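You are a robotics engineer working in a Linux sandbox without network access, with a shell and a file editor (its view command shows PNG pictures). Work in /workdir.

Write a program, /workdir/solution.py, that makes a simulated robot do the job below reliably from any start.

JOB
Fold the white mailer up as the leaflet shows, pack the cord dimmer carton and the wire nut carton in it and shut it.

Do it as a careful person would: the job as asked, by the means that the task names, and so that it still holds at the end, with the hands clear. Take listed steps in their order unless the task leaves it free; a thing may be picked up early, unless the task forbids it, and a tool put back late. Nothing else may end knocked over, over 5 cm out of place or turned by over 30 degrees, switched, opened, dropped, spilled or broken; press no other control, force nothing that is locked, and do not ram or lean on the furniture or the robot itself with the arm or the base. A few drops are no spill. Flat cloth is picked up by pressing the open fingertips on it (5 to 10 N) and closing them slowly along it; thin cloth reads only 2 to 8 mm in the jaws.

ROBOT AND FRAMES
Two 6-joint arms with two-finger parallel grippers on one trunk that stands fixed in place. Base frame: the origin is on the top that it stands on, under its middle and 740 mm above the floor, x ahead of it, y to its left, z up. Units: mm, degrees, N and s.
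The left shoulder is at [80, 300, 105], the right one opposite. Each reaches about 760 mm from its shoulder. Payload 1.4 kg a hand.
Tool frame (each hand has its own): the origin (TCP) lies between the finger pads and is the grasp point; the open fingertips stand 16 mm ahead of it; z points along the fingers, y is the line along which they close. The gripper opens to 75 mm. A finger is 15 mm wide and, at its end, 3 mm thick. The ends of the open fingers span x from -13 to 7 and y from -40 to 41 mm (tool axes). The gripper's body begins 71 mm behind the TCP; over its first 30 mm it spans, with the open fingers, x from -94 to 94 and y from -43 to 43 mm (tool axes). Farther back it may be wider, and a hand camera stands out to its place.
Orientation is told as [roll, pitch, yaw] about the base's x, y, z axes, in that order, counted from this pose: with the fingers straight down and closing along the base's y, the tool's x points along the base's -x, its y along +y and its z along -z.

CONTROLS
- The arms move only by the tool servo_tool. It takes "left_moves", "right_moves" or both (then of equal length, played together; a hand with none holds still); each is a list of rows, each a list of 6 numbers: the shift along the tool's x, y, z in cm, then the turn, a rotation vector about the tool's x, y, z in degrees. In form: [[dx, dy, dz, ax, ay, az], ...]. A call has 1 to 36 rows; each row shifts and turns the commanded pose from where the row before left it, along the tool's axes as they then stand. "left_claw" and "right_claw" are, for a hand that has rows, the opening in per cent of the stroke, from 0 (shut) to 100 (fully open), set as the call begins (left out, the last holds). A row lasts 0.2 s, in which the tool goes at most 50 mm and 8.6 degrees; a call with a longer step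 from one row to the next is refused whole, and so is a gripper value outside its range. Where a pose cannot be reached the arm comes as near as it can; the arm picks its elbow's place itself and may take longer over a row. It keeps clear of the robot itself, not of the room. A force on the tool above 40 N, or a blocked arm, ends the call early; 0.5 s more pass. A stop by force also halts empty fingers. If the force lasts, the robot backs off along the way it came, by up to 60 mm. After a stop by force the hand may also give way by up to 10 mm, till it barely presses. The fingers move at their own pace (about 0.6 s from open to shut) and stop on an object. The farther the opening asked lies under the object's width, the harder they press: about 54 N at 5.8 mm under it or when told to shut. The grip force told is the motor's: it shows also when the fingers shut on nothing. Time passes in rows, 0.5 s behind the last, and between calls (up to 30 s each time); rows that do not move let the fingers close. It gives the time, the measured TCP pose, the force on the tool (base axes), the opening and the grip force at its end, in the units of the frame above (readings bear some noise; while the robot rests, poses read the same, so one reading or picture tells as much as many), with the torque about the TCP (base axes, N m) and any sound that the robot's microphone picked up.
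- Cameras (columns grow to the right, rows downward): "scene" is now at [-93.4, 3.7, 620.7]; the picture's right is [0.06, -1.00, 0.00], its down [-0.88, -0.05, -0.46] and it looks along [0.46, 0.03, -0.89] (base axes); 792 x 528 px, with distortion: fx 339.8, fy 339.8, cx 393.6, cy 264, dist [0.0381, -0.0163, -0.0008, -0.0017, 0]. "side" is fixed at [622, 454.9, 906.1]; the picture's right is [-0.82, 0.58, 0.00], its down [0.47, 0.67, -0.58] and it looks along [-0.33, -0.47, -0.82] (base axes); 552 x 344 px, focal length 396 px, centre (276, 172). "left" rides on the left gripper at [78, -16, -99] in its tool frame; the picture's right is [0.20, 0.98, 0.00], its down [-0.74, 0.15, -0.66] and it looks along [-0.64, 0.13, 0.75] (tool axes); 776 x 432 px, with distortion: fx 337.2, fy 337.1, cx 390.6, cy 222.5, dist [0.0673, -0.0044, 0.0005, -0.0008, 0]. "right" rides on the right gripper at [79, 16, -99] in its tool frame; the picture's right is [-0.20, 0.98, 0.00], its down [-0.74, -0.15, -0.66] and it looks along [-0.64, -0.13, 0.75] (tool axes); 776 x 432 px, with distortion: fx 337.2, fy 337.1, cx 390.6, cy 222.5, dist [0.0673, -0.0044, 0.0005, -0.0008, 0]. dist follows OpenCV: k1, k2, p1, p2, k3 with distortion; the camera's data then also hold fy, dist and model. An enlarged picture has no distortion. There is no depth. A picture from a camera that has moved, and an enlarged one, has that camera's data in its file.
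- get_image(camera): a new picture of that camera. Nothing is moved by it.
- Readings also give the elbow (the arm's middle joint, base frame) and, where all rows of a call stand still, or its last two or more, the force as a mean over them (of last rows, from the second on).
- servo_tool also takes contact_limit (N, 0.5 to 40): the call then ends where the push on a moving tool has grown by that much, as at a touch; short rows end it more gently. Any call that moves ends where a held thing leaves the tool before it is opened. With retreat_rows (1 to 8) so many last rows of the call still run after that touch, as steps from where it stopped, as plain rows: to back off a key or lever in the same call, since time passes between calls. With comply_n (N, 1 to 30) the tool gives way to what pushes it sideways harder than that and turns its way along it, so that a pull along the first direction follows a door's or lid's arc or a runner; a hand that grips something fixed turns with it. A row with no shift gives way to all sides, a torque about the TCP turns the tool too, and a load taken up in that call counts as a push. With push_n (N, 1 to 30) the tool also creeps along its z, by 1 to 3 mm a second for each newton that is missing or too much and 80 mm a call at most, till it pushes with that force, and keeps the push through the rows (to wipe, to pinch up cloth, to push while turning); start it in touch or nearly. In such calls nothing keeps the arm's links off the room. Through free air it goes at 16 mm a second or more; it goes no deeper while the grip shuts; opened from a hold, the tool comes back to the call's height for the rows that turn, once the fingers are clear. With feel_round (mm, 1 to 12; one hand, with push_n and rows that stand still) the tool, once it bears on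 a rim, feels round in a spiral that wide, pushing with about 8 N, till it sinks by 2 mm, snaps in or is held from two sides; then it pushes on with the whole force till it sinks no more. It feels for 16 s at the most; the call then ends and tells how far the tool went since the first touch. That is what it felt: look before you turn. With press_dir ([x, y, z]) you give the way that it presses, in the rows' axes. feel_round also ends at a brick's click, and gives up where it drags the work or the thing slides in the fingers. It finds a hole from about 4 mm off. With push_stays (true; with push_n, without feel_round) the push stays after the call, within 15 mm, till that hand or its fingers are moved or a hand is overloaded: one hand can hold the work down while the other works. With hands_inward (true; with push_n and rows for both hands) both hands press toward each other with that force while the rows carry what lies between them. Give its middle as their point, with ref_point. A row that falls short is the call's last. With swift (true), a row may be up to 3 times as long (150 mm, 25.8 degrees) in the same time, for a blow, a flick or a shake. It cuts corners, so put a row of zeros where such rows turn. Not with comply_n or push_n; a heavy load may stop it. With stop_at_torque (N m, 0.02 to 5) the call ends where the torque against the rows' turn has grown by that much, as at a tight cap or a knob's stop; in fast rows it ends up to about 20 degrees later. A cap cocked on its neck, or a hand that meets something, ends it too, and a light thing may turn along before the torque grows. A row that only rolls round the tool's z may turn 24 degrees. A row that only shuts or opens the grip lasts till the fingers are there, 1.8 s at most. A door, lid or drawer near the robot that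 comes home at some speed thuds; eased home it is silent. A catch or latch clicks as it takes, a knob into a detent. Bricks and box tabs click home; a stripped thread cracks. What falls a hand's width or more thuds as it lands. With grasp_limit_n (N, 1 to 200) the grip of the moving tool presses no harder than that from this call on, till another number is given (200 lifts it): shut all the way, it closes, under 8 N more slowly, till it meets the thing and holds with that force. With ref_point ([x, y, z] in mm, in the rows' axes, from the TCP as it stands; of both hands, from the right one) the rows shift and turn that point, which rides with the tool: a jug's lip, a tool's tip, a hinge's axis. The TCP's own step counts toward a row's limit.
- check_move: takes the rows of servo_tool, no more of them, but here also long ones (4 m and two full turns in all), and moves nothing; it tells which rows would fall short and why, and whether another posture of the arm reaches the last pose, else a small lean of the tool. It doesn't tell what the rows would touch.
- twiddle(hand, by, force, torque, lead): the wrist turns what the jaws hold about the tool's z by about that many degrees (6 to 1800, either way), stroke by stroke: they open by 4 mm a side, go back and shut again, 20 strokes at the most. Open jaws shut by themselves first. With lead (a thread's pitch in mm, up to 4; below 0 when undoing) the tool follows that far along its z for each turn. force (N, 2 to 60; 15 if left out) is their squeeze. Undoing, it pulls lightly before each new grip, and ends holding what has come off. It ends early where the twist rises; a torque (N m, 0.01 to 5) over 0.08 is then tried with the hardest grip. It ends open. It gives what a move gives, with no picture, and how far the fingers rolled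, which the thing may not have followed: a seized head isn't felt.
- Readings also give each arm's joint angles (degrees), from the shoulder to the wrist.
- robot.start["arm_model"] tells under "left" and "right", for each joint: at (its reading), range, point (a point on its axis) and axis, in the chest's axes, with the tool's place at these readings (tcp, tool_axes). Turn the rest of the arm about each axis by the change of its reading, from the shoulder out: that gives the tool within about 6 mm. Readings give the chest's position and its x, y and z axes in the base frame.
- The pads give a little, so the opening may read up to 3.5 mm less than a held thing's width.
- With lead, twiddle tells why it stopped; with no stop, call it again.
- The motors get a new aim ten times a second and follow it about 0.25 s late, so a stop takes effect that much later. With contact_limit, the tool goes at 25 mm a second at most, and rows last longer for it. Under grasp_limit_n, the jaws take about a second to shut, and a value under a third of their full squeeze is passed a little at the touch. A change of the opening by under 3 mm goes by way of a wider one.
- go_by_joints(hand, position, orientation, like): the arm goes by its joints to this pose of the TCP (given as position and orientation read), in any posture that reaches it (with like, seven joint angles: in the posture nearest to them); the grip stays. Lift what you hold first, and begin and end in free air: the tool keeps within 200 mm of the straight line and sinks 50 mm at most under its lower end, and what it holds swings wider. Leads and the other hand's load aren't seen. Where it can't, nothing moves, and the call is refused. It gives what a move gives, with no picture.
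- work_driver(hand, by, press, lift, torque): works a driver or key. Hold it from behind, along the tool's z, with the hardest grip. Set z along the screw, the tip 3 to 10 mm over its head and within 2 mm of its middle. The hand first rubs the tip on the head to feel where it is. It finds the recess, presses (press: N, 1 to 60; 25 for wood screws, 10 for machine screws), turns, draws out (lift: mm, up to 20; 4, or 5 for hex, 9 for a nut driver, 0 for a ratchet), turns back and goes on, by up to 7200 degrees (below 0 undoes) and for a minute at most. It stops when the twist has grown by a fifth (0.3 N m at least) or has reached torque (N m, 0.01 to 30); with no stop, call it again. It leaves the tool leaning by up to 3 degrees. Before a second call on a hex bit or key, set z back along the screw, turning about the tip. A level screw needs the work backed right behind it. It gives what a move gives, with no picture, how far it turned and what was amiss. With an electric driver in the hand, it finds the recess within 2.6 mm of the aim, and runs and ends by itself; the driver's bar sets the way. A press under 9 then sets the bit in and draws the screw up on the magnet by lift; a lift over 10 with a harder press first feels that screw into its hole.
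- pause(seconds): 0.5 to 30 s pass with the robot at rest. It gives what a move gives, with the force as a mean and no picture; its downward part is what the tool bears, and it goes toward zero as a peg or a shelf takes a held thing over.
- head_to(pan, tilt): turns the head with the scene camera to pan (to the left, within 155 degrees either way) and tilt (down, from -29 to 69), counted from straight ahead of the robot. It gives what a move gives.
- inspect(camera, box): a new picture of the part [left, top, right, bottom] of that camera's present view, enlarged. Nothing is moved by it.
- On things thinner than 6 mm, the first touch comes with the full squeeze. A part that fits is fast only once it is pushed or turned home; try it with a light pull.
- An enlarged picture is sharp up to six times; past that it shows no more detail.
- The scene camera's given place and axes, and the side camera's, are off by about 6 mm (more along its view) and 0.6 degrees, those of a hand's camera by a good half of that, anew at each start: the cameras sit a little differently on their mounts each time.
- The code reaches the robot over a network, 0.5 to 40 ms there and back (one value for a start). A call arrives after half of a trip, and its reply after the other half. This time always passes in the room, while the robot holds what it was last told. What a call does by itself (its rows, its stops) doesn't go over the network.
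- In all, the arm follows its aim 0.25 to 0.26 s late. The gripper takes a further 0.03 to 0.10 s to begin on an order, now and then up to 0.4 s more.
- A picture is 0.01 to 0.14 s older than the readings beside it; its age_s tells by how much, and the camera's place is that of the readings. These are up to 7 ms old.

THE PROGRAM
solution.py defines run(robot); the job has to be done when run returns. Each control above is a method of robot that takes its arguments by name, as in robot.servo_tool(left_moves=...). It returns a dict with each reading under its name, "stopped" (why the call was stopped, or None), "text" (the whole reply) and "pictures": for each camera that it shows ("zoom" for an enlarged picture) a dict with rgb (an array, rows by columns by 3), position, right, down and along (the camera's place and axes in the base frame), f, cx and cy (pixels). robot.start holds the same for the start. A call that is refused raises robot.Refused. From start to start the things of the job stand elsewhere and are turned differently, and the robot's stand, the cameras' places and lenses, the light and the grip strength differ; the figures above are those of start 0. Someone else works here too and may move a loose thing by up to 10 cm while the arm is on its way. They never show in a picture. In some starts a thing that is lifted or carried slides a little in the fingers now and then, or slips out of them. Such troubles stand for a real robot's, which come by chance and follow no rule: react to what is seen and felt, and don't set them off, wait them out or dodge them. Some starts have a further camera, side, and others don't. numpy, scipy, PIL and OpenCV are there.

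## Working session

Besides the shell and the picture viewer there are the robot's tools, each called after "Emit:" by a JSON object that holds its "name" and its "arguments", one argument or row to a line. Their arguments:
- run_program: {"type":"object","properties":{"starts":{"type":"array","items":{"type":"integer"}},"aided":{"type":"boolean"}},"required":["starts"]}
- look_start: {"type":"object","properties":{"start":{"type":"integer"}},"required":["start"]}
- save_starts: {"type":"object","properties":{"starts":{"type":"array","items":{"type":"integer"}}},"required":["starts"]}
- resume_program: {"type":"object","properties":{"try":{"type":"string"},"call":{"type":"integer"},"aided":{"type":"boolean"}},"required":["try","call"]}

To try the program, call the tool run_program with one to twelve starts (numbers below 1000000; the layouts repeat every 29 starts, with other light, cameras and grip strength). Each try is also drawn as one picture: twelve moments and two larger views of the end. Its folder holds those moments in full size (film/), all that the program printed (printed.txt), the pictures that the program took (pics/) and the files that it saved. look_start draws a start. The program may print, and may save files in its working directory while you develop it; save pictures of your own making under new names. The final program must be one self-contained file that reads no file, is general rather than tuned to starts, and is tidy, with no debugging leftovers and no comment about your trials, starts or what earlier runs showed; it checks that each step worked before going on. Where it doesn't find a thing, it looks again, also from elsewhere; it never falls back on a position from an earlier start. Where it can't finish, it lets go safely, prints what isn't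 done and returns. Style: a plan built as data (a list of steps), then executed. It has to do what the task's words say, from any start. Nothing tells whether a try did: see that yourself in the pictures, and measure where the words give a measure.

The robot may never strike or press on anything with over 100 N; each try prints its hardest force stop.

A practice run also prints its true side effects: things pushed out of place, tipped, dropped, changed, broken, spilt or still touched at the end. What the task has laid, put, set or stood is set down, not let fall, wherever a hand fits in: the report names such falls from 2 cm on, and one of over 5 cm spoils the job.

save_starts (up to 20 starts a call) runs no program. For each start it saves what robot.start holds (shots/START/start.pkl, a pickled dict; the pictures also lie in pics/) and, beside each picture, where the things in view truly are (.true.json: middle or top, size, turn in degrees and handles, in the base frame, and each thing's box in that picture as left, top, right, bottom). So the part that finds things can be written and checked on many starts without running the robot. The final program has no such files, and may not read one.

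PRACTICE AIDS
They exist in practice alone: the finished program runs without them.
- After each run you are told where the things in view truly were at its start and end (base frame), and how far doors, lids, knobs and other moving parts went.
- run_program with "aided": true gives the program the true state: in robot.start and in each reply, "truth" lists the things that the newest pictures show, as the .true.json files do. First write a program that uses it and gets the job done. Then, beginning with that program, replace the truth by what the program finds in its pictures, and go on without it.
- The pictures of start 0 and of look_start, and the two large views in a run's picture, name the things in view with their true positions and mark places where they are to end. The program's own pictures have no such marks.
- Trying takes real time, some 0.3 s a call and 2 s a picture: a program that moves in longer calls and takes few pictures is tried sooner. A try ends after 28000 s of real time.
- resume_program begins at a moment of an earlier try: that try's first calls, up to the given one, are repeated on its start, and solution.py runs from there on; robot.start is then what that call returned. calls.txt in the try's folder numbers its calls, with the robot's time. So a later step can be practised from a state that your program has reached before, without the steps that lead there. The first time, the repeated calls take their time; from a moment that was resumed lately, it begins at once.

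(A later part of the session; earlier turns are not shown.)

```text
truly, at the end (base frame, mm): white mailer middle [296.0, 3.0, 2.0], turned -90.0 degrees; cord dimmer carton middle [293.0, 5.0, 12.0], turned 90.0 degrees; white mailer inside top [300.0, 3.0, 3.0], turned -90.0 degrees; wire nut carton middle [293.0, 1.0, 30.0], turned -90.0 degrees; white mailer left wall top middle [296.0, 88.0, 65.0], turned to 89.6 degrees (shut 90.0, open 0.0); white mailer right wall top middle [295.0, -83.0, 64.0], turned to 94.6 degrees (shut 90.0, open 0.0); white mailer left outer wall middle [296.0, 91.0, 33.0], turned to 89.6 degrees (shut 90.0, open 0.0); white mailer left front ear middle [266.0, 88.0, 33.0], turned to 89.4 degrees (shut 90.0, open 0.0); white mailer right outer wall middle [295.0, -86.0, 33.0], turned to 89.6 degrees (shut 90.0, open 0.0); white mailer left inner wall middle [296.0, 84.0, 34.0], turned to 89.7 degrees (shut 90.0, open 0.0); white mailer right front ear middle [265.0, -82.0, 33.0], turned to 89.4 degrees (shut 90.0, open 0.0); white mailer left lid wing middle [298.0, 79.0, 39.0], turned to 91.0 degrees (shut 90.0, open 0.0); white mailer left back ear middle [324.0, 88.0, 31.0], turned to 89.5 degrees (shut 90.0, open 0.0); white mailer right inner wall middle [295.0, -79.0, 33.0], turned to 84.7 degrees (shut 90.0, open 0.0); white mailer right lid wing middle [297.0, -74.0, 39.0], turned to 90.6 degrees (shut 90.0, open 0.0); white mailer right back ear middle [324.0, -83.0, 31.0], turned to 89.5 degrees (shut 90.0, open 0.0)
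truly, parts that move: white mailer right front ear turns from 90 (shut) to 0 (open) degrees: -0 at the start, -55 to 148 on the way, 89.4 at the end; white mailer right inner wall turns from 90 (shut) to 0 (open) degrees: -0 at the start, -0.1 to 112.1 on the way, 84.7 at the end; white mailer right wall top turns from 90 (shut) to 0 (open) degrees: -0 at the start, -0.6 to 99.3 on the way, 94.6 at the end; white mailer right outer wall turns from 90 (shut) to 0 (open) degrees: -0 at the start, -3.9 to 90.4 on the way, 89.6 at the end; white mailer front wall turns from 90 (shut) to 0 (open) degrees: 0 at the start, -24.2 to 155.6 on the way, 86.9 at the end; white mailer right back ear turns from 90 (shut) to 0 (open) degrees: 0 at the start, 0 to 149.5 on the way, 89.5 at the end; white mailer back wall turns from 90 (shut) to 0 (open) degrees: -0 at the start, -0 to 138 on the way, 91.2 at the end; white mailer left front ear turns from 90 (shut) to 0 (open) degrees: -0 at the start, -55 to 148.7 on the way, 89.4 at the end
The mailer is folded, packed and shut.

start 117: the program ran to its end; ended at 695 s after 374 calls; force stops 0; side effects: none; picture: runs/080_start117/film.png
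truly, at the start (base frame, mm): white mailer middle [296.0, 7.0, 2.0], turned 95.0 degrees; cord dimmer carton middle [250.0, 429.0, 9.0], turned 46.0 degrees; white mailer inside top [292.0, 7.0, 3.0], turned 95.0 degrees; wire nut carton middle [250.0, -322.0, 9.0], turned -56.0 degrees; white mailer left inner wall middle [314.0, -181.0, 2.0], turned to -0.0 degrees (shut 90.0, open 0.0); white mailer left wall top middle [311.0, -147.0, 2.0], turned to -0.0 degrees (shut 90.0, open 0.0); yellow t-shirt middle [50.0, 578.0, 35.0], its own corners (two of the hem, then the upper outer ends) [[77.0, 536.0, 1.0], [40.0, 576.0, 1.0], [77.0, 691.0, 1.0], [86.0, 608.0, 1.0]], the middle of its top edge [71.0, 610.0, 58.0], 16% lying open; white mailer left front ear middle [388.0, -92.0, 2.0], turned to -0.0 degrees (shut 90.0, open 0.0); white mailer left outer wall middle [308.0, -112.0, 2.0], turned to -0.0 degrees (shut 90.0, open 0.0); white mailer left back ear middle [225.0, -108.0, 2.0], turned to 0.0 degrees (shut 90.0, open 0.0); white mailer right inner wall middle [278.0, 195.0, 2.0], turned to -0.0 degrees (shut 90.0, open 0.0); white mailer front wall middle [378.0, 15.0, 2.0], turned to 0.0 degrees (shut 90.0, open 0.0); white mailer left lid wing middle [142.0, -108.0, 2.0], turned to 0.0 degrees (shut 90.0, open 0.0); white mailer right wall top middle [281.0, 161.0, 2.0], turned to -0.0 degrees (shut 90.0, open 0.0); white mailer back wall middle [213.0, -1.0, 2.0], turned to -0.0 degrees (shut 90.0, open 0.0); white mailer right outer wall middle [285.0, 127.0, 2.0], turned to -0.0 degrees (shut 90.0, open 0.0)
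truly, at the end (base frame, mm): white mailer middle [298.0, 4.0, 2.0], turned -91.0 degrees; cord dimmer carton middle [294.0, 7.0, 12.0], turned -90.0 degrees; white mailer inside top [302.0, 4.0, 3.0], turned -91.0 degrees; wire nut carton middle [296.0, 2.0, 30.0], turned 89.0 degrees; white mailer left wall top middle [299.0, 89.0, 65.0], turned to 90.2 degrees (shut 90.0, open 0.0); white mailer right wall top middle [297.0, -81.0, 64.0], turned to 94.1 degrees (shut 90.0, open 0.0); white mailer left outer wall middle [299.0, 92.0, 33.0], turned to 89.6 degrees (shut 90.0, open 0.0); white mailer left front ear middle [268.0, 89.0, 33.0], turned to 89.4 degrees (shut 90.0, open 0.0); white mailer right outer wall middle [297.0, -85.0, 33.0], turned to 89.6 degrees (shut 90.0, open 0.0); white mailer right front ear middle [266.0, -81.0, 33.0], turned to 89.4 degrees (shut 90.0, open 0.0); white mailer left inner wall middle [299.0, 85.0, 34.0], turned to 89.1 degrees (shut 90.0, open 0.0); white mailer left lid wing middle [300.0, 81.0, 39.0], turned to 90.5 degrees (shut 90.0, open 0.0); white mailer right inner wall middle [297.0, -77.0, 33.0], turned to 85.2 degrees (shut 90.0, open 0.0); white mailer right lid wing middle [298.0, -73.0, 39.0], turned to 90.4 degrees (shut 90.0, open 0.0); white mailer left back ear middle [327.0, 89.0, 31.0], turned to 89.5 degrees (shut 90.0, open 0.0); white mailer right back ear middle [325.0, -81.0, 31.0], turned to 89.5 degrees (shut 90.0, open 0.0)
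truly, parts that move: white mailer left inner wall turns from 90 (shut) to 0 (open) degrees: -0 at the start, -0 to 111.4 on the way, 89.1 at the end; white mailer left wall top turns from 90 (shut) to 0 (open) degrees: -0 at the start, -0.7 to 98.3 on the way, 90.2 at the end; white mailer left front ear turns from 90 (shut) to 0 (open) degrees: -0 at the start, -44.6 to 148.7 on the way, 89.4 at the end; white mailer left outer wall turns from 90 (shut) to 0 (open) degrees: -0 at the start, -1.9 to 90.4 on the way, 89.6 at the end; white mailer left back ear turns from 90 (shut) to 0 (open) degrees: 0 at the start, -0.1 to 146.5 on the way, 89.5 at the end; white mailer right inner wall turns from 90 (shut) to 0 (open) degrees: -0 at the start, -0 to 110.4 on the way, 85.2 at the end; white mailer front wall turns from 90 (shut) to 0 (open) degrees: 0 at the start, -25.3 to 152.7 on the way, 87.1 at the end; white mailer left lid wing turns from 90 (shut) to 0 (open) degrees: 0 at the start, -0.2 to 172 on the way, 90.5 at the end
The mailer is folded, packed and shut.

start 123: the program ran to its end; ended at 779 s after 427 calls; force stops 0; side effects: none; picture: runs/080_start123/film.png
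truly, at the start (base frame, mm): white mailer middle [182.0, 76.0, 2.0], turned 110.0 degrees; cord dimmer carton middle [128.0, 428.0, 9.0], turned 136.0 degrees; white mailer inside top [178.0, 75.0, 3.0], turned 110.0 degrees; wire nut carton middle [297.0, -189.0, 9.0], turned -60.0 degrees; yellow t-shirt middle [0.0, 628.0, 35.0], its own corners (two of the hem, then the upper outer ends) [[27.0, 586.0, 1.0], [-10.0, 626.0, 1.0], [27.0, 741.0, 1.0], [36.0, 658.0, 1.0]], the middle of its top edge [21.0, 660.0, 58.0], 16% lying open; white mailer left inner wall middle [246.0, -101.0, 2.0], turned to -0.0 degrees (shut 90.0, open 0.0); white mailer left wall top middle [234.0, -69.0, 2.0], turned to -0.0 degrees (shut 90.0, open 0.0); white mailer right inner wall middle [119.0, 254.0, 2.0], turned to -0.0 degrees (shut 90.0, open 0.0); white link lead middle [52.0, 875.0, 3.0]; blue link lead middle [-48.0, 850.0, 2.0]; white mailer left outer wall middle [223.0, -37.0, 2.0], turned to -0.0 degrees (shut 90.0, open 0.0); white mailer left front ear middle [295.0, 3.0, 2.0], turned to -0.0 degrees (shut 90.0, open 0.0); white mailer right wall top middle [130.0, 222.0, 2.0], turned to -0.0 degrees (shut 90.0, open 0.0); white mailer left back ear middle [142.0, -52.0, 2.0], turned to 0.0 degrees (shut 90.0, open 0.0); white mailer right outer wall middle [142.0, 189.0, 2.0], turned to -0.0 degrees (shut 90.0, open 0.0); white mailer right front ear middle [223.0, 205.0, 2.0], turned to -0.0 degrees (shut 90.0, open 0.0)
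truly, at the end (base frame, mm): white mailer middle [296.0, -2.0, 2.0], turned -90.0 degrees; cord dimmer carton middle [294.0, -6.0, 12.0], turned -91.0 degrees; white mailer inside top [300.0, -2.0, 3.0], turned -90.0 degrees; wire nut carton middle [295.0, -6.0, 30.0], turned 88.0 degrees; white mailer left wall top middle [297.0, 83.0, 64.0], turned to 91.7 degrees (shut 90.0, open 0.0); white mailer right wall top middle [295.0, -87.0, 64.0], turned to 94.7 degrees (shut 90.0, open 0.0); white mailer left outer wall middle [297.0, 87.0, 33.0], turned to 89.6 degrees (shut 90.0, open 0.0); white mailer right outer wall middle [295.0, -91.0, 33.0], turned to 89.6 degrees (shut 90.0, open 0.0); white mailer left front ear middle [267.0, 83.0, 32.0], turned to 89.4 degrees (shut 90.0, open 0.0); white mailer right front ear middle [266.0, -87.0, 32.0], turned to 89.4 degrees (shut 90.0, open 0.0); white mailer left inner wall middle [297.0, 79.0, 34.0], turned to 87.6 degrees (shut 90.0, open 0.0); white mailer right inner wall middle [296.0, -83.0, 33.0], turned to 84.6 degrees (shut 90.0, open 0.0); white mailer left lid wing middle [298.0, 75.0, 39.0], turned to 90.6 degrees (shut 90.0, open 0.0); white mailer right lid wing middle [297.0, -78.0, 39.0], turned to 92.1 degrees (shut 90.0, open 0.0); white mailer left back ear middle [325.0, 83.0, 31.0], turned to 89.5 degrees (shut 90.0, open 0.0); white mailer right back ear middle [324.0, -87.0, 31.0], turned to 89.5 degrees (shut 90.0, open 0.0)
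truly, parts that move: white mailer left inner wall turns from 90 (shut) to 0 (open) degrees: -0 at the start, -0 to 110.5 on the way, 87.6 at the end; white mailer left wall top turns from 90 (shut) to 0 (open) degrees: -0 at the start, -0.7 to 99.2 on the way, 91.7 at the end; white mailer right inner wall turns from 90 (shut) to 0 (open) degrees: -0 at the start, -0 to 111.9 on the way, 84.6 at the end; white mailer left outer wall turns from 90 (shut) to 0 (open) degrees: -0 at the start, -2.4 to 90.4 on the way, 89.6 at the end; white mailer left front ear turns from 90 (shut) to 0 (open) degrees: -0 at the start, -44 to 148.8 on the way, 89.4 at the end; white mailer right wall top turns from 90 (shut) to 0 (open) degrees: -0 at the start, -0.7 to 98.6 on the way, 94.7 at the end; white mailer left back ear turns from 90 (shut) to 0 (open) degrees: 0 at the start, -0.2 to 147.1 on the way, 89.5 at the end; white mailer right outer wall turns from 90 (shut) to 0 (open) degrees: -0 at the start, -2.3 to 90.4 on the way, 89.6 at the end
break the crease of the front wall: the front stands at only 2 degrees; trying again
The mailer is folded, packed and shut.

start 130: the program ran to its end; ended at 739 s after 409 calls; force stops 0; side effects: none; picture: runs/080_start130/film.png
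truly, at the start (base frame, mm): white mailer middle [244.0, 172.0, 2.0], turned 106.0 degrees; cord dimmer carton middle [138.0, 615.0, 9.0], turned -59.0 degrees; white mailer inside top [240.0, 171.0, 3.0], turned 106.0 degrees; wire nut carton middle [94.0, -107.0, 9.0], turned -158.0 degrees; white mailer right front ear middle [292.0, 298.0, 2.0], turned to -0.0 degrees (shut 90.0, open 0.0); white mailer front wall middle [324.0, 195.0, 2.0], turned to 0.0 degrees (shut 90.0, open 0.0); white mailer right outer wall middle [211.0, 287.0, 2.0], turned to -0.0 degrees (shut 90.0, open 0.0); white mailer right wall top middle [201.0, 320.0, 2.0], turned to -0.0 degrees (shut 90.0, open 0.0); white mailer left front ear middle [353.0, 91.0, 2.0], turned to -0.0 degrees (shut 90.0, open 0.0); white mailer right inner wall middle [191.0, 353.0, 2.0], turned to -0.0 degrees (shut 90.0, open 0.0); white mailer right back ear middle [136.0, 252.0, 2.0], turned to 0.0 degrees (shut 90.0, open 0.0); white mailer left outer wall middle [278.0, 57.0, 2.0], turned to -0.0 degrees (shut 90.0, open 0.0); white mailer back wall middle [164.0, 148.0, 2.0], turned to -0.0 degrees (shut 90.0, open 0.0); white mailer left wall top middle [288.0, 23.0, 2.0], turned to -0.0 degrees (shut 90.0, open 0.0); white mailer left inner wall middle [297.0, -9.0, 2.0], turned to -0.0 degrees (shut 90.0, open 0.0); white mailer left back ear middle [196.0, 46.0, 2.0], turned to 0.0 degrees (shut 90.0, open 0.0)
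truly, at the end (base frame, mm): white mailer middle [292.0, -5.0, 2.0], turned -92.0 degrees; cord dimmer carton middle [289.0, -4.0, 12.0], turned 87.0 degrees; white mailer inside top [296.0, -5.0, 3.0], turned -92.0 degrees; wire nut carton middle [288.0, -6.0, 30.0], turned 87.0 degrees; white mailer right wall top middle [289.0, -90.0, 64.0], turned to 94.6 degrees (shut 90.0, open 0.0); white mailer left wall top middle [296.0, 80.0, 64.0], turned to 93.2 degrees (shut 90.0, open 0.0); white mailer right outer wall middle [289.0, -93.0, 33.0], turned to 89.6 degrees (shut 90.0, open 0.0); white mailer right front ear middle [259.0, -89.0, 33.0], turned to 89.4 degrees (shut 90.0, open 0.0); white mailer left outer wall middle [296.0, 84.0, 33.0], turned to 89.6 degrees (shut 90.0, open 0.0); white mailer right inner wall middle [289.0, -86.0, 33.0], turned to 84.7 degrees (shut 90.0, open 0.0); white mailer left front ear middle [266.0, 82.0, 33.0], turned to 89.4 degrees (shut 90.0, open 0.0); white mailer right lid wing middle [291.0, -82.0, 39.0], turned to 90.5 degrees (shut 90.0, open 0.0); white mailer right back ear middle [317.0, -91.0, 31.0], turned to 89.5 degrees (shut 90.0, open 0.0); white mailer left inner wall middle [296.0, 77.0, 34.0], turned to 86.1 degrees (shut 90.0, open 0.0); white mailer left lid wing middle [297.0, 72.0, 39.0], turned to 90.5 degrees (shut 90.0, open 0.0); white mailer left back ear middle [324.0, 79.0, 31.0], turned to 89.5 degrees (shut 90.0, open 0.0)
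truly, parts that move: white mailer right front ear turns from 90 (shut) to 0 (open) degrees: -0 at the start, -52.2 to 148.7 on the way, 89.4 at the end; white mailer front wall turns from 90 (shut) to 0 (open) degrees: 0 at the start, -26 to 154.8 on the way, 87.5 at the end; white mailer right outer wall turns from 90 (shut) to 0 (open) degrees: -0 at the start, -4.4 to 90.4 on the way, 89.6 at the end; white mailer right wall top turns from 90 (shut) to 0 (open) degrees: -0 at the start, -0.6 to 99.1 on the way, 94.6 at the end; white mailer left front ear turns from 90 (shut) to 0 (open) degrees: -0 at the start, -52.2 to 148.5 on the way, 89.4 at the end; white mailer right inner wall turns from 90 (shut) to 0 (open) degrees: -0 at the start, -0 to 109.6 on the way, 84.7 at the end; white mailer right back ear turns from 90 (shut) to 0 (open) degrees: 0 at the start, 0 to 151.3 on the way, 89.5 at the end; white mailer left outer wall turns from 90 (shut) to 0 (open) degrees: -0 at the start, -0.3 to 90.4 on the way, 89.6 at the end
The mailer is folded, packed and shut.

start 118: the program ran to its end; ended at 680 s after 398 calls; force stops 0; side effects: none; picture: runs/080_start118/film.png
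truly, at the start (base frame, mm): white mailer middle [205.0, 102.0, 2.0], turned 120.0 degrees; cord dimmer carton middle [257.0, 592.0, 9.0], turned -60.0 degrees; white mailer inside top [201.0, 100.0, 3.0], turned 120.0 degrees; wire nut carton middle [238.0, -100.0, 9.0], turned -57.0 degrees; white mailer right front ear middle [222.0, 235.0, 2.0], turned to -0.0 degrees (shut 90.0, open 0.0); white mailer front wall middle [276.0, 143.0, 2.0], turned to 0.0 degrees (shut 90.0, open 0.0); white mailer left front ear middle [329.0, 49.0, 2.0], turned to -0.0 degrees (shut 90.0, open 0.0); white mailer left inner wall middle [298.0, -62.0, 2.0], turned to -0.0 degrees (shut 90.0, open 0.0); white mailer right outer wall middle [145.0, 206.0, 2.0], turned to -0.0 degrees (shut 90.0, open 0.0); white mailer right wall top middle [128.0, 236.0, 2.0], turned to -0.0 degrees (shut 90.0, open 0.0); white mailer right inner wall middle [111.0, 265.0, 2.0], turned to -0.0 degrees (shut 90.0, open 0.0); white mailer left wall top middle [281.0, -33.0, 2.0], turned to -0.0 degrees (shut 90.0, open 0.0); white mailer left outer wall middle [264.0, -3.0, 2.0], turned to -0.0 degrees (shut 90.0, open 0.0); white mailer left back ear middle [187.0, -32.0, 2.0], turned to 0.0 degrees (shut 90.0, open 0.0); white mailer right back ear middle [80.0, 154.0, 2.0], turned to 0.0 degrees (shut 90.0, open 0.0); white mailer back wall middle [132.0, 60.0, 2.0], turned to -0.0 degrees (shut 90.0, open 0.0)
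truly, at the end (base frame, mm): white mailer middle [293.0, 1.0, 2.0], turned -91.0 degrees; cord dimmer carton middle [289.0, 2.0, 12.0], turned 89.0 degrees; white mailer inside top [297.0, 1.0, 3.0], turned -91.0 degrees; wire nut carton middle [121.0, -361.0, 9.0], turned 90.0 degrees; white mailer right lid wing middle [356.0, -100.0, 114.0], turned to -1.1 degrees (shut 90.0, open 0.0); white mailer left lid wing middle [357.0, 100.0, 114.0], turned to 0.3 degrees (shut 90.0, open 0.0); white mailer left wall top middle [294.0, 86.0, 65.0], turned to 90.8 degrees (shut 90.0, open 0.0); white mailer right wall top middle [292.0, -84.0, 64.0], turned to 92.6 degrees (shut 90.0, open 0.0); white mailer left outer wall middle [294.0, 90.0, 33.0], turned to 89.5 degrees (shut 90.0, open 0.0); white mailer left front ear middle [263.0, 87.0, 33.0], turned to 89.4 degrees (shut 90.0, open 0.0); white mailer right outer wall middle [292.0, -88.0, 33.0], turned to 89.5 degrees (shut 90.0, open 0.0); white mailer right front ear middle [261.0, -84.0, 33.0], turned to 89.4 degrees (shut 90.0, open 0.0); white mailer left inner wall middle [294.0, 82.0, 34.0], turned to 88.6 degrees (shut 90.0, open 0.0); white mailer right inner wall middle [292.0, -80.0, 34.0], turned to 86.7 degrees (shut 90.0, open 0.0); white mailer left back ear middle [325.0, 86.0, 34.0], turned to 89.4 degrees (shut 90.0, open 0.0); white mailer right back ear middle [323.0, -84.0, 34.0], turned to 89.4 degrees (shut 90.0, open 0.0)
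truly, parts that move: white mailer right front ear turns from 90 (shut) to 0 (open) degrees: -0 at the start, -38.6 to 149 on the way, 89.4 at the end; white mailer front wall turns from 90 (shut) to 0 (open) degrees: 0 at the start, -25.2 to 151.2 on the way, 87.3 at the end; white mailer left front ear turns from 90 (shut) to 0 (open) degrees: -0 at the start, -38.6 to 148.8 on the way, 89.4 at the end; white mailer left inner wall turns from 90 (shut) to 0 (open) degrees: -0 at the start, -0 to 111.7 on the way, 88.6 at the end; white mailer right outer wall turns from 90 (shut) to 0 (open) degrees: -0 at the start, -4.8 to 90.4 on the way, 89.5 at the end; white mailer right wall top turns from 90 (shut) to 0 (open) degrees: -0 at the start, -0.8 to 98.3 on the way, 92.6 at the end; white mailer right inner wall turns from 90 (shut) to 0 (open) degrees: -0 at the start, -0 to 111.8 on the way, 86.7 at the end; white mailer left wall top turns from 90 (shut) to 0 (open) degrees: -0 at the start, -0.9 to 98.5 on the way, 90.8 at the end
pack the wire nut carton: the arm cannot get at the wire nut carton; trying again
pack the wire nut carton: the arm cannot get at the wire nut carton; trying again
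pack the wire nut carton: the arm cannot get at the wire nut carton; trying again
pack the wire nut carton: the arm cannot get at the wire nut carton; trying again
Stopped: the arm cannot get at the wire nut carton.
Not done: pack the wire nut carton; crease the wings of the lid; fold the left wing square; fold the right wing square; fold the flap; shut the lid.

start 120: the program ran to its end; ended at 751 s after 426 calls; force stops 1, the hardest at 40 N; side effects: none; picture: runs/080_start120/film.png
truly, at the start (base frame, mm): white mailer middle [190.0, 166.0, 2.0], turned 101.0 degrees; cord dimmer carton middle [276.0, 486.0, 9.0], turned 127.0 degrees; white mailer inside top [186.0, 165.0, 3.0], turned 101.0 degrees; wire nut carton middle [237.0, -121.0, 9.0], turned -156.0 degrees; white mailer right inner wall middle [155.0, 351.0, 2.0], turned to -0.0 degrees (shut 90.0, open 0.0); yellow t-shirt middle [0.0, 728.0, 35.0], its own corners (two of the hem, then the upper outer ends) [[27.0, 686.0, 1.0], [-10.0, 726.0, 1.0], [27.0, 841.0, 1.0], [36.0, 758.0, 1.0]], the middle of its top edge [21.0, 760.0, 58.0], 16% lying open; white mailer right wall top middle [162.0, 318.0, 2.0], turned to -0.0 degrees (shut 90.0, open 0.0); white mailer right outer wall middle [168.0, 284.0, 2.0], turned to -0.0 degrees (shut 90.0, open 0.0); white mailer right front ear middle [251.0, 286.0, 2.0], turned to -0.0 degrees (shut 90.0, open 0.0); white mailer right back ear middle [90.0, 256.0, 2.0], turned to 0.0 degrees (shut 90.0, open 0.0); white mailer left inner wall middle [225.0, -20.0, 2.0], turned to -0.0 degrees (shut 90.0, open 0.0); white mailer right lid wing middle [10.0, 234.0, 2.0], turned to 0.0 degrees (shut 90.0, open 0.0); white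 mailer left wall top middle [219.0, 13.0, 2.0], turned to -0.0 degrees (shut 90.0, open 0.0); white mailer front wall middle [272.0, 181.0, 2.0], turned to 0.0 degrees (shut 90.0, open 0.0); white mailer left front ear middle [290.0, 75.0, 2.0], turned to -0.0 degrees (shut 90.0, open 0.0); white mailer left outer wall middle [213.0, 48.0, 2.0], turned to -0.0 degrees (shut 90.0, open 0.0)
truly, at the end (base frame, mm): white mailer middle [291.0, 2.0, 2.0], turned -90.0 degrees; cord dimmer carton middle [287.0, -3.0, 12.0], turned 90.0 degrees; white mailer inside top [295.0, 2.0, 3.0], turned -90.0 degrees; wire nut carton middle [287.0, 1.0, 30.0], turned 90.0 degrees; white mailer right wall top middle [291.0, -83.0, 64.0], turned to 94.9 degrees (shut 90.0, open 0.0); white mailer left wall top middle [291.0, 87.0, 64.0], turned to 91.4 degrees (shut 90.0, open 0.0); white mailer right outer wall middle [291.0, -87.0, 33.0], turned to 89.6 degrees (shut 90.0, open 0.0); white mailer left outer wall middle [291.0, 90.0, 33.0], turned to 89.6 degrees (shut 90.0, open 0.0); white mailer left front ear middle [261.0, 87.0, 33.0], turned to 89.4 degrees (shut 90.0, open 0.0); white mailer right front ear middle [260.0, -83.0, 33.0], turned to 89.4 degrees (shut 90.0, open 0.0); white mailer right inner wall middle [291.0, -80.0, 33.0], turned to 84.4 degrees (shut 90.0, open 0.0); white mailer left inner wall middle [291.0, 83.0, 34.0], turned to 87.9 degrees (shut 90.0, open 0.0); white mailer right lid wing middle [292.0, -75.0, 39.0], turned to 90.3 degrees (shut 90.0, open 0.0); white mailer right back ear middle [319.0, -83.0, 31.0], turned to 89.5 degrees (shut 90.0, open 0.0); white mailer left lid wing middle [293.0, 78.0, 39.0], turned to 91.1 degrees (shut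 90.0, open 0.0); white mailer left back ear middle [319.0, 87.0, 31.0], turned to 89.5 degrees (shut 90.0, open 0.0)
truly, parts that move: white mailer right inner wall turns from 90 (shut) to 0 (open) degrees: -0 at the start, -0 to 111.5 on the way, 84.4 at the end; white mailer right wall top turns from 90 (shut) to 0 (open) degrees: -0 at the start, -0.7 to 99.2 on the way, 94.9 at the end; white mailer right outer wall turns from 90 (shut) to 0 (open) degrees: -0 at the start, -3.9 to 90.4 on the way, 89.6 at the end; white mailer right front ear turns from 90 (shut) to 0 (open) degrees: -0 at the start, -51.3 to 148 on the way, 89.4 at the end; white mailer right back ear turns from 90 (shut) to 0 (open) degrees: 0 at the start, 0 to 150 on the way, 89.5 at the end; white mailer left inner wall turns from 90 (shut) to 0 (open) degrees: -0 at the start, -0 to 112.3 on the way, 87.9 at the end; white mailer right lid wing turns from 90 (shut) to 0 (open) degrees: 0 at the start, -1.5 to 172 on the way, 90.3 at the end; white mailer left wall top turns from 90 (shut) to 0 (open) degrees: -0 at the start, -0.7 to 99.1 on the way, 91.4 at the end
pack the cord dimmer carton: stopped in row 10 (left hand): the held thing left the tool; the commanded pose is now the measured one; trying again
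The mailer is folded, packed and shut.

start 121: the program ran to its end; ended at 748 s after 424 calls; force stops 0; side effects: none; picture: runs/080_start121/film.png
truly, at the start (base frame, mm): white mailer middle [183.0, 28.0, 2.0], turned 68.0 degrees; cord dimmer carton middle [253.0, 387.0, 9.0], turned 160.0 degrees; white mailer inside top [179.0, 29.0, 3.0], turned 68.0 degrees; wire nut carton middle [284.0, -208.0, 9.0], turned 105.0 degrees; white mailer right inner wall middle [253.0, 203.0, 2.0], turned to -0.0 degrees (shut 90.0, open 0.0); white mailer right wall top middle [241.0, 171.0, 2.0], turned to -0.0 degrees (shut 90.0, open 0.0); white mailer right front ear middle [299.0, 97.0, 2.0], turned to -0.0 degrees (shut 90.0, open 0.0); white mailer right outer wall middle [228.0, 139.0, 2.0], turned to -0.0 degrees (shut 90.0, open 0.0); white mailer left front ear middle [218.0, -102.0, 2.0], turned to -0.0 degrees (shut 90.0, open 0.0); white mailer right back ear middle [147.0, 158.0, 2.0], turned to 0.0 degrees (shut 90.0, open 0.0); white mailer left inner wall middle [112.0, -147.0, 2.0], turned to -0.0 degrees (shut 90.0, open 0.0); white mailer front wall middle [259.0, -3.0, 2.0], turned to 0.0 degrees (shut 90.0, open 0.0); white mailer left wall top middle [125.0, -116.0, 2.0], turned to -0.0 degrees (shut 90.0, open 0.0); white mailer left outer wall middle [138.0, -83.0, 2.0], turned to -0.0 degrees (shut 90.0, open 0.0); white mailer right lid wing middle [68.0, 182.0, 2.0], turned to 0.0 degrees (shut 90.0, open 0.0); white mailer back wall middle [106.0, 59.0, 2.0], turned to -0.0 degrees (shut 90.0, open 0.0)
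truly, at the end (base frame, mm): white mailer middle [284.0, 5.0, 2.0], turned -90.0 degrees; cord dimmer carton middle [280.0, 5.0, 12.0], turned 91.0 degrees; white mailer inside top [288.0, 5.0, 3.0], turned -90.0 degrees; wire nut carton middle [282.0, 7.0, 30.0], turned 91.0 degrees; white mailer left wall top middle [284.0, 91.0, 64.0], turned to 92.3 degrees (shut 90.0, open 0.0); white mailer right wall top middle [284.0, -80.0, 64.0], turned to 94.7 degrees (shut 90.0, open 0.0); white mailer left outer wall middle [284.0, 94.0, 33.0], turned to 89.6 degrees (shut 90.0, open 0.0); white mailer right outer wall middle [284.0, -83.0, 33.0], turned to 89.6 degrees (shut 90.0, open 0.0); white mailer left front ear middle [252.0, 91.0, 33.0], turned to 89.4 degrees (shut 90.0, open 0.0); white mailer right front ear middle [252.0, -80.0, 33.0], turned to 89.4 degrees (shut 90.0, open 0.0); white mailer left inner wall middle [284.0, 87.0, 34.0], turned to 87.0 degrees (shut 90.0, open 0.0); white mailer left lid wing middle [284.0, 82.0, 41.0], turned to 91.3 degrees (shut 90.0, open 0.0); white mailer right inner wall middle [284.0, -76.0, 33.0], turned to 84.7 degrees (shut 90.0, open 0.0); white mailer right lid wing middle [284.0, -71.0, 41.0], turned to 90.9 degrees (shut 90.0, open 0.0); white mailer left back ear middle [312.0, 91.0, 31.0], turned to 89.5 degrees (shut 90.0, open 0.0); white mailer right back ear middle [312.0, -80.0, 31.0], turned to 89.5 degrees (shut 90.0, open 0.0)
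truly, parts that move: white mailer right inner wall turns from 90 (shut) to 0 (open) degrees: -0 at the start, -0 to 110.5 on the way, 84.7 at the end; white mailer right wall top turns from 90 (shut) to 0 (open) degrees: -0 at the start, -0.6 to 98.9 on the way, 94.7 at the end; white mailer right front ear turns from 90 (shut) to 0 (open) degrees: -0 at the start, -35.3 to 148.2 on the way, 89.4 at the end; white mailer right outer wall turns from 90 (shut) to 0 (open) degrees: -0 at the start, -4.4 to 90.4 on the way, 89.6 at the end; white mailer left front ear turns from 90 (shut) to 0 (open) degrees: -0 at the start, -35.3 to 148.2 on the way, 89.4 at the end; white mailer right back ear turns from 90 (shut) to 0 (open) degrees: 0 at the start, 0 to 150.1 on the way, 89.5 at the end; white mailer left inner wall turns from 90 (shut) to 0 (open) degrees: -0 at the start, -0.1 to 110.2 on the way, 87 at the end; white mailer front wall turns from 90 (shut) to 0 (open) degrees: 0 at the start, -26.1 to 150.4 on the way, 85.5 at the end
draw the blank between the hands: the blank does not follow the fingers; trying again
The mailer is folded, packed and shut.

start 124: the program ran to its end; ended at 751 s after 410 calls; force stops 1, the hardest at 40 N; side effects: none; picture: runs/080_start124/film.png
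truly, at the start (base frame, mm): white mailer middle [220.0, 127.0, 2.0], turned 118.0 degrees; cord dimmer carton middle [178.0, 535.0, 9.0], turned 16.0 degrees; white mailer inside top [217.0, 126.0, 3.0], turned 118.0 degrees; wire nut carton middle [188.0, -189.0, 9.0], turned -55.0 degrees; white mailer right front ear middle [242.0, 261.0, 2.0], turned to -0.0 degrees (shut 90.0, open 0.0); white mailer front wall middle [293.0, 166.0, 2.0], turned to 0.0 degrees (shut 90.0, open 0.0); white mailer left front ear middle [343.0, 71.0, 2.0], turned to -0.0 degrees (shut 90.0, open 0.0); white mailer right outer wall middle [164.0, 233.0, 2.0], turned to -0.0 degrees (shut 90.0, open 0.0); white mailer right wall top middle [148.0, 264.0, 2.0], turned to -0.0 degrees (shut 90.0, open 0.0); white mailer right inner wall middle [132.0, 294.0, 2.0], turned to -0.0 degrees (shut 90.0, open 0.0); white mailer left inner wall middle [309.0, -39.0, 2.0], turned to -0.0 degrees (shut 90.0, open 0.0); white mailer left outer wall middle [277.0, 22.0, 2.0], turned to -0.0 degrees (shut 90.0, open 0.0); white mailer left wall top middle [293.0, -9.0, 2.0], turned to -0.0 degrees (shut 90.0, open 0.0); white mailer right back ear middle [98.0, 184.0, 2.0], turned to 0.0 degrees (shut 90.0, open 0.0); white mailer back wall middle [147.0, 88.0, 2.0], turned to -0.0 degrees (shut 90.0, open 0.0); white mailer left back ear middle [199.0, -6.0, 2.0], turned to 0.0 degrees (shut 90.0, open 0.0)
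truly, at the end (base frame, mm): white mailer middle [283.0, 8.0, 2.0], turned -90.0 degrees; cord dimmer carton middle [282.0, 6.0, 12.0], turned -90.0 degrees; white mailer inside top [287.0, 8.0, 3.0], turned -90.0 degrees; white mailer left wall top middle [283.0, 93.0, 65.0], turned to 90.6 degrees (shut 90.0, open 0.0); white mailer right wall top middle [284.0, -77.0, 64.0], turned to 92.8 degrees (shut 90.0, open 0.0); white mailer left outer wall middle [283.0, 97.0, 33.0], turned to 89.6 degrees (shut 90.0, open 0.0); white mailer left front ear middle [253.0, 93.0, 33.0], turned to 89.4 degrees (shut 90.0, open 0.0); white mailer left inner wall middle [283.0, 90.0, 34.0], turned to 88.7 degrees (shut 90.0, open 0.0); white mailer right outer wall middle [284.0, -80.0, 33.0], turned to 89.6 degrees (shut 90.0, open 0.0); white mailer left lid wing middle [284.0, 85.0, 39.0], turned to 90.3 degrees (shut 90.0, open 0.0); white mailer right front ear middle [254.0, -77.0, 33.0], turned to 89.4 degrees (shut 90.0, open 0.0); white mailer left back ear middle [311.0, 93.0, 31.0], turned to 89.5 degrees (shut 90.0, open 0.0); white mailer right inner wall middle [284.0, -73.0, 34.0], turned to 86.6 degrees (shut 90.0, open 0.0); white mailer right lid wing middle [285.0, -69.0, 39.0], turned to 90.4 degrees (shut 90.0, open 0.0); white mailer right back ear middle [312.0, -77.0, 31.0], turned to 89.5 degrees (shut 90.0, open 0.0); white mailer lid middle [284.0, 8.0, 62.0], turned to 91.4 degrees (shut 90.0, open 0.0)
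truly, parts that move: white mailer right front ear turns from 90 (shut) to 0 (open) degrees: -0 at the start, -52.6 to 149 on the way, 89.4 at the end; white mailer front wall turns from 90 (shut) to 0 (open) degrees: 0 at the start, -23.3 to 154.9 on the way, 87.2 at the end; white mailer left front ear turns from 90 (shut) to 0 (open) degrees: -0 at the start, -52.6 to 148.4 on the way, 89.4 at the end; white mailer right outer wall turns from 90 (shut) to 0 (open) degrees: -0 at the start, -3.3 to 90.4 on the way, 89.6 at the end; white mailer right wall top turns from 90 (shut) to 0 (open) degrees: -0 at the start, -0.8 to 99.2 on the way, 92.8 at the end; white mailer right inner wall turns from 90 (shut) to 0 (open) degrees: -0 at the start, -0 to 113.2 on the way, 86.6 at the end; white mailer left inner wall turns from 90 (shut) to 0 (open) degrees: -0 at the start, -0 to 111.4 on the way, 88.7 at the end; white mailer left outer wall turns from 90 (shut) to 0 (open) degrees: -0 at the start, -2.3 to 90.4 on the way, 89.6 at the end
pack the wire nut carton: the wire nut carton is not in the fingers; trying again
The mailer is folded, packed and shut.

start 126: the program ran to its end; ended at 734 s after 406 calls; force stops 0; side effects: none; picture: runs/080_start126/film.png
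truly, at the start (base frame, mm): white mailer middle [248.0, 226.0, 2.0], turned 107.0 degrees; cord dimmer carton middle [95.0, 529.0, 9.0], turned -2.0 degrees; white mailer inside top [244.0, 225.0, 3.0], turned 107.0 degrees; wire nut carton middle [146.0, -73.0, 9.0], turned -99.0 degrees; white mailer front wall middle [327.0, 250.0, 2.0], turned to 0.0 degrees (shut 90.0, open 0.0); white mailer right front ear middle [294.0, 353.0, 2.0], turned to -0.0 degrees (shut 90.0, open 0.0); white mailer left front ear middle [357.0, 147.0, 2.0], turned to -0.0 degrees (shut 90.0, open 0.0); white mailer right outer wall middle [213.0, 341.0, 2.0], turned to -0.0 degrees (shut 90.0, open 0.0); white mailer right wall top middle [203.0, 374.0, 2.0], turned to -0.0 degrees (shut 90.0, open 0.0); white mailer left outer wall middle [283.0, 111.0, 2.0], turned to -0.0 degrees (shut 90.0, open 0.0); white mailer right inner wall middle [193.0, 407.0, 2.0], turned to -0.0 degrees (shut 90.0, open 0.0); white mailer left wall top middle [293.0, 78.0, 2.0], turned to -0.0 degrees (shut 90.0, open 0.0); white mailer back wall middle [168.0, 202.0, 2.0], turned to -0.0 degrees (shut 90.0, open 0.0); white mailer right back ear middle [138.0, 305.0, 2.0], turned to 0.0 degrees (shut 90.0, open 0.0); white mailer left inner wall middle [303.0, 46.0, 2.0], turned to -0.0 degrees (shut 90.0, open 0.0); white mailer left back ear middle [201.0, 100.0, 2.0], turned to 0.0 degrees (shut 90.0, open 0.0)
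truly, at the end (base frame, mm): white mailer middle [294.0, -2.0, 2.0], turned -91.0 degrees; cord dimmer carton middle [291.0, -1.0, 12.0], turned -91.0 degrees; white mailer inside top [298.0, -2.0, 3.0], turned -91.0 degrees; wire nut carton middle [292.0, -5.0, 30.0], turned -91.0 degrees; white mailer left wall top middle [296.0, 83.0, 64.0], turned to 91.1 degrees (shut 90.0, open 0.0); white mailer right wall top middle [292.0, -88.0, 64.0], turned to 94.3 degrees (shut 90.0, open 0.0); white mailer left outer wall middle [296.0, 86.0, 33.0], turned to 89.6 degrees (shut 90.0, open 0.0); white mailer right outer wall middle [292.0, -91.0, 33.0], turned to 89.6 degrees (shut 90.0, open 0.0); white mailer left front ear middle [265.0, 83.0, 33.0], turned to 89.4 degrees (shut 90.0, open 0.0); white mailer right front ear middle [261.0, -87.0, 33.0], turned to 89.4 degrees (shut 90.0, open 0.0); white mailer left inner wall middle [296.0, 79.0, 34.0], turned to 88.2 degrees (shut 90.0, open 0.0); white mailer right inner wall middle [292.0, -84.0, 33.0], turned to 85.0 degrees (shut 90.0, open 0.0); white mailer left lid wing middle [297.0, 74.0, 39.0], turned to 91.3 degrees (shut 90.0, open 0.0); white mailer right lid wing middle [294.0, -79.0, 39.0], turned to 90.7 degrees (shut 90.0, open 0.0); white mailer right back ear middle [320.0, -88.0, 31.0], turned to 89.5 degrees (shut 90.0, open 0.0); white mailer left back ear middle [324.0, 82.0, 31.0], turned to 89.5 degrees (shut 90.0, open 0.0)
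truly, parts that move: white mailer front wall turns from 90 (shut) to 0 (open) degrees: 0 at the start, -25 to 152 on the way, 86.5 at the end; white mailer right front ear turns from 90 (shut) to 0 (open) degrees: -0 at the start, -42 to 149.1 on the way, 89.4 at the end; white mailer left front ear turns from 90 (shut) to 0 (open) degrees: -0 at the start, -42 to 148.8 on the way, 89.4 at the end; white mailer right outer wall turns from 90 (shut) to 0 (open) degrees: -0 at the start, -4.3 to 90.4 on the way, 89.6 at the end; white mailer right wall top turns from 90 (shut) to 0 (open) degrees: -0 at the start, -0.8 to 98.9 on the way, 94.3 at the end; white mailer left outer wall turns from 90 (shut) to 0 (open) degrees: -0 at the start, -1.1 to 90.4 on the way, 89.6 at the end; white mailer right inner wall turns from 90 (shut) to 0 (open) degrees: -0 at the start, -0 to 110 on the way, 85 at the end; white mailer left wall top turns from 90 (shut) to 0 (open) degrees: -0 at the start, -0.8 to 98.1 on the way, 91.1 at the end
The mailer is folded, packed and shut.

start 135: the program ran to its end; ended at 717 s after 397 calls; force stops 0; side effects: none; picture: runs/080_start135/film.png
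truly, at the start (base frame, mm): white mailer middle [148.0, 27.0, 2.0], turned 108.0 degrees; cord dimmer carton middle [155.0, 464.0, 9.0], turned 4.0 degrees; white mailer inside top [144.0, 25.0, 3.0], turned 108.0 degrees; wire nut carton middle [250.0, -235.0, 9.0], turned -167.0 degrees; white mailer left inner wall middle [205.0, -153.0, 2.0], turned to -0.0 degrees (shut 90.0, open 0.0); white mailer right front ear middle [194.0, 154.0, 2.0], turned to -0.0 degrees (shut 90.0, open 0.0); white mailer left wall top middle [195.0, -121.0, 2.0], turned to -0.0 degrees (shut 90.0, open 0.0); white mailer left front ear middle [258.0, -51.0, 2.0], turned to -0.0 degrees (shut 90.0, open 0.0); white mailer front wall middle [227.0, 51.0, 2.0], turned to 0.0 degrees (shut 90.0, open 0.0); white mailer left outer wall middle [184.0, -88.0, 2.0], turned to -0.0 degrees (shut 90.0, open 0.0); white mailer right inner wall middle [91.0, 207.0, 2.0], turned to -0.0 degrees (shut 90.0, open 0.0); white mailer right wall top middle [102.0, 174.0, 2.0], turned to -0.0 degrees (shut 90.0, open 0.0); white mailer right outer wall middle [112.0, 141.0, 2.0], turned to -0.0 degrees (shut 90.0, open 0.0); white mailer left back ear middle [103.0, -101.0, 2.0], turned to 0.0 degrees (shut 90.0, open 0.0); white mailer right back ear middle [38.0, 105.0, 2.0], turned to 0.0 degrees (shut 90.0, open 0.0); white mailer left lid wing middle [22.0, -118.0, 2.0], turned to 0.0 degrees (shut 90.0, open 0.0)
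truly, at the end (base frame, mm): white mailer middle [270.0, 0.0, 2.0], turned -91.0 degrees; cord dimmer carton middle [266.0, 2.0, 12.0], turned -90.0 degrees; white mailer inside top [274.0, 0.0, 3.0], turned -91.0 degrees; white mailer right wall top middle [269.0, -86.0, 64.0], turned to 94.9 degrees (shut 90.0, open 0.0); white mailer left wall top middle [271.0, 85.0, 65.0], turned to 90.8 degrees (shut 90.0, open 0.0); white mailer right outer wall middle [269.0, -89.0, 33.0], turned to 89.6 degrees (shut 90.0, open 0.0); white mailer left outer wall middle [271.0, 88.0, 33.0], turned to 89.6 degrees (shut 90.0, open 0.0); white mailer right front ear middle [239.0, -85.0, 33.0], turned to 89.4 degrees (shut 90.0, open 0.0); white mailer left front ear middle [240.0, 85.0, 33.0], turned to 89.4 degrees (shut 90.0, open 0.0); white mailer right inner wall middle [269.0, -82.0, 33.0], turned to 84.4 degrees (shut 90.0, open 0.0); white mailer right back ear middle [298.0, -86.0, 31.0], turned to 89.5 degrees (shut 90.0, open 0.0); white mailer left inner wall middle [271.0, 81.0, 34.0], turned to 88.6 degrees (shut 90.0, open 0.0); white mailer right lid wing middle [271.0, -77.0, 39.0], turned to 90.5 degrees (shut 90.0, open 0.0); white mailer left lid wing middle [272.0, 76.0, 39.0], turned to 90.4 degrees (shut 90.0, open 0.0); white mailer left back ear middle [299.0, 84.0, 31.0], turned to 89.5 degrees (shut 90.0, open 0.0); white mailer lid middle [270.0, 0.0, 62.0], turned to 91.4 degrees (shut 90.0, open 0.0)
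truly, parts that move: white mailer left inner wall turns from 90 (shut) to 0 (open) degrees: -0 at the start, -0.1 to 110.4 on the way, 88.6 at the end; white mailer right front ear turns from 90 (shut) to 0 (open) degrees: -0 at the start, -44 to 149 on the way, 89.4 at the end; white mailer left wall top turns from 90 (shut) to 0 (open) degrees: -0 at the start, -0.7 to 99.1 on the way, 90.8 at the end; white mailer left front ear turns from 90 (shut) to 0 (open) degrees: -0 at the start, -44 to 149.2 on the way, 89.4 at the end; white mailer front wall turns from 90 (shut) to 0 (open) degrees: 0 at the start, -24.9 to 152.5 on the way, 87 at the end; white mailer left outer wall turns from 90 (shut) to 0 (open) degrees: -0 at the start, -3.7 to 90.4 on the way, 89.6 at the end; white mailer right inner wall turns from 90 (shut) to 0 (open) degrees: -0 at the start, -0 to 112.8 on the way, 84.4 at the end; white mailer right wall top turns from 90 (shut) to 0 (open) degrees: -0 at the start, -0.7 to 98.1 on the way, 94.9 at the end
The mailer is folded, packed and shut.
```

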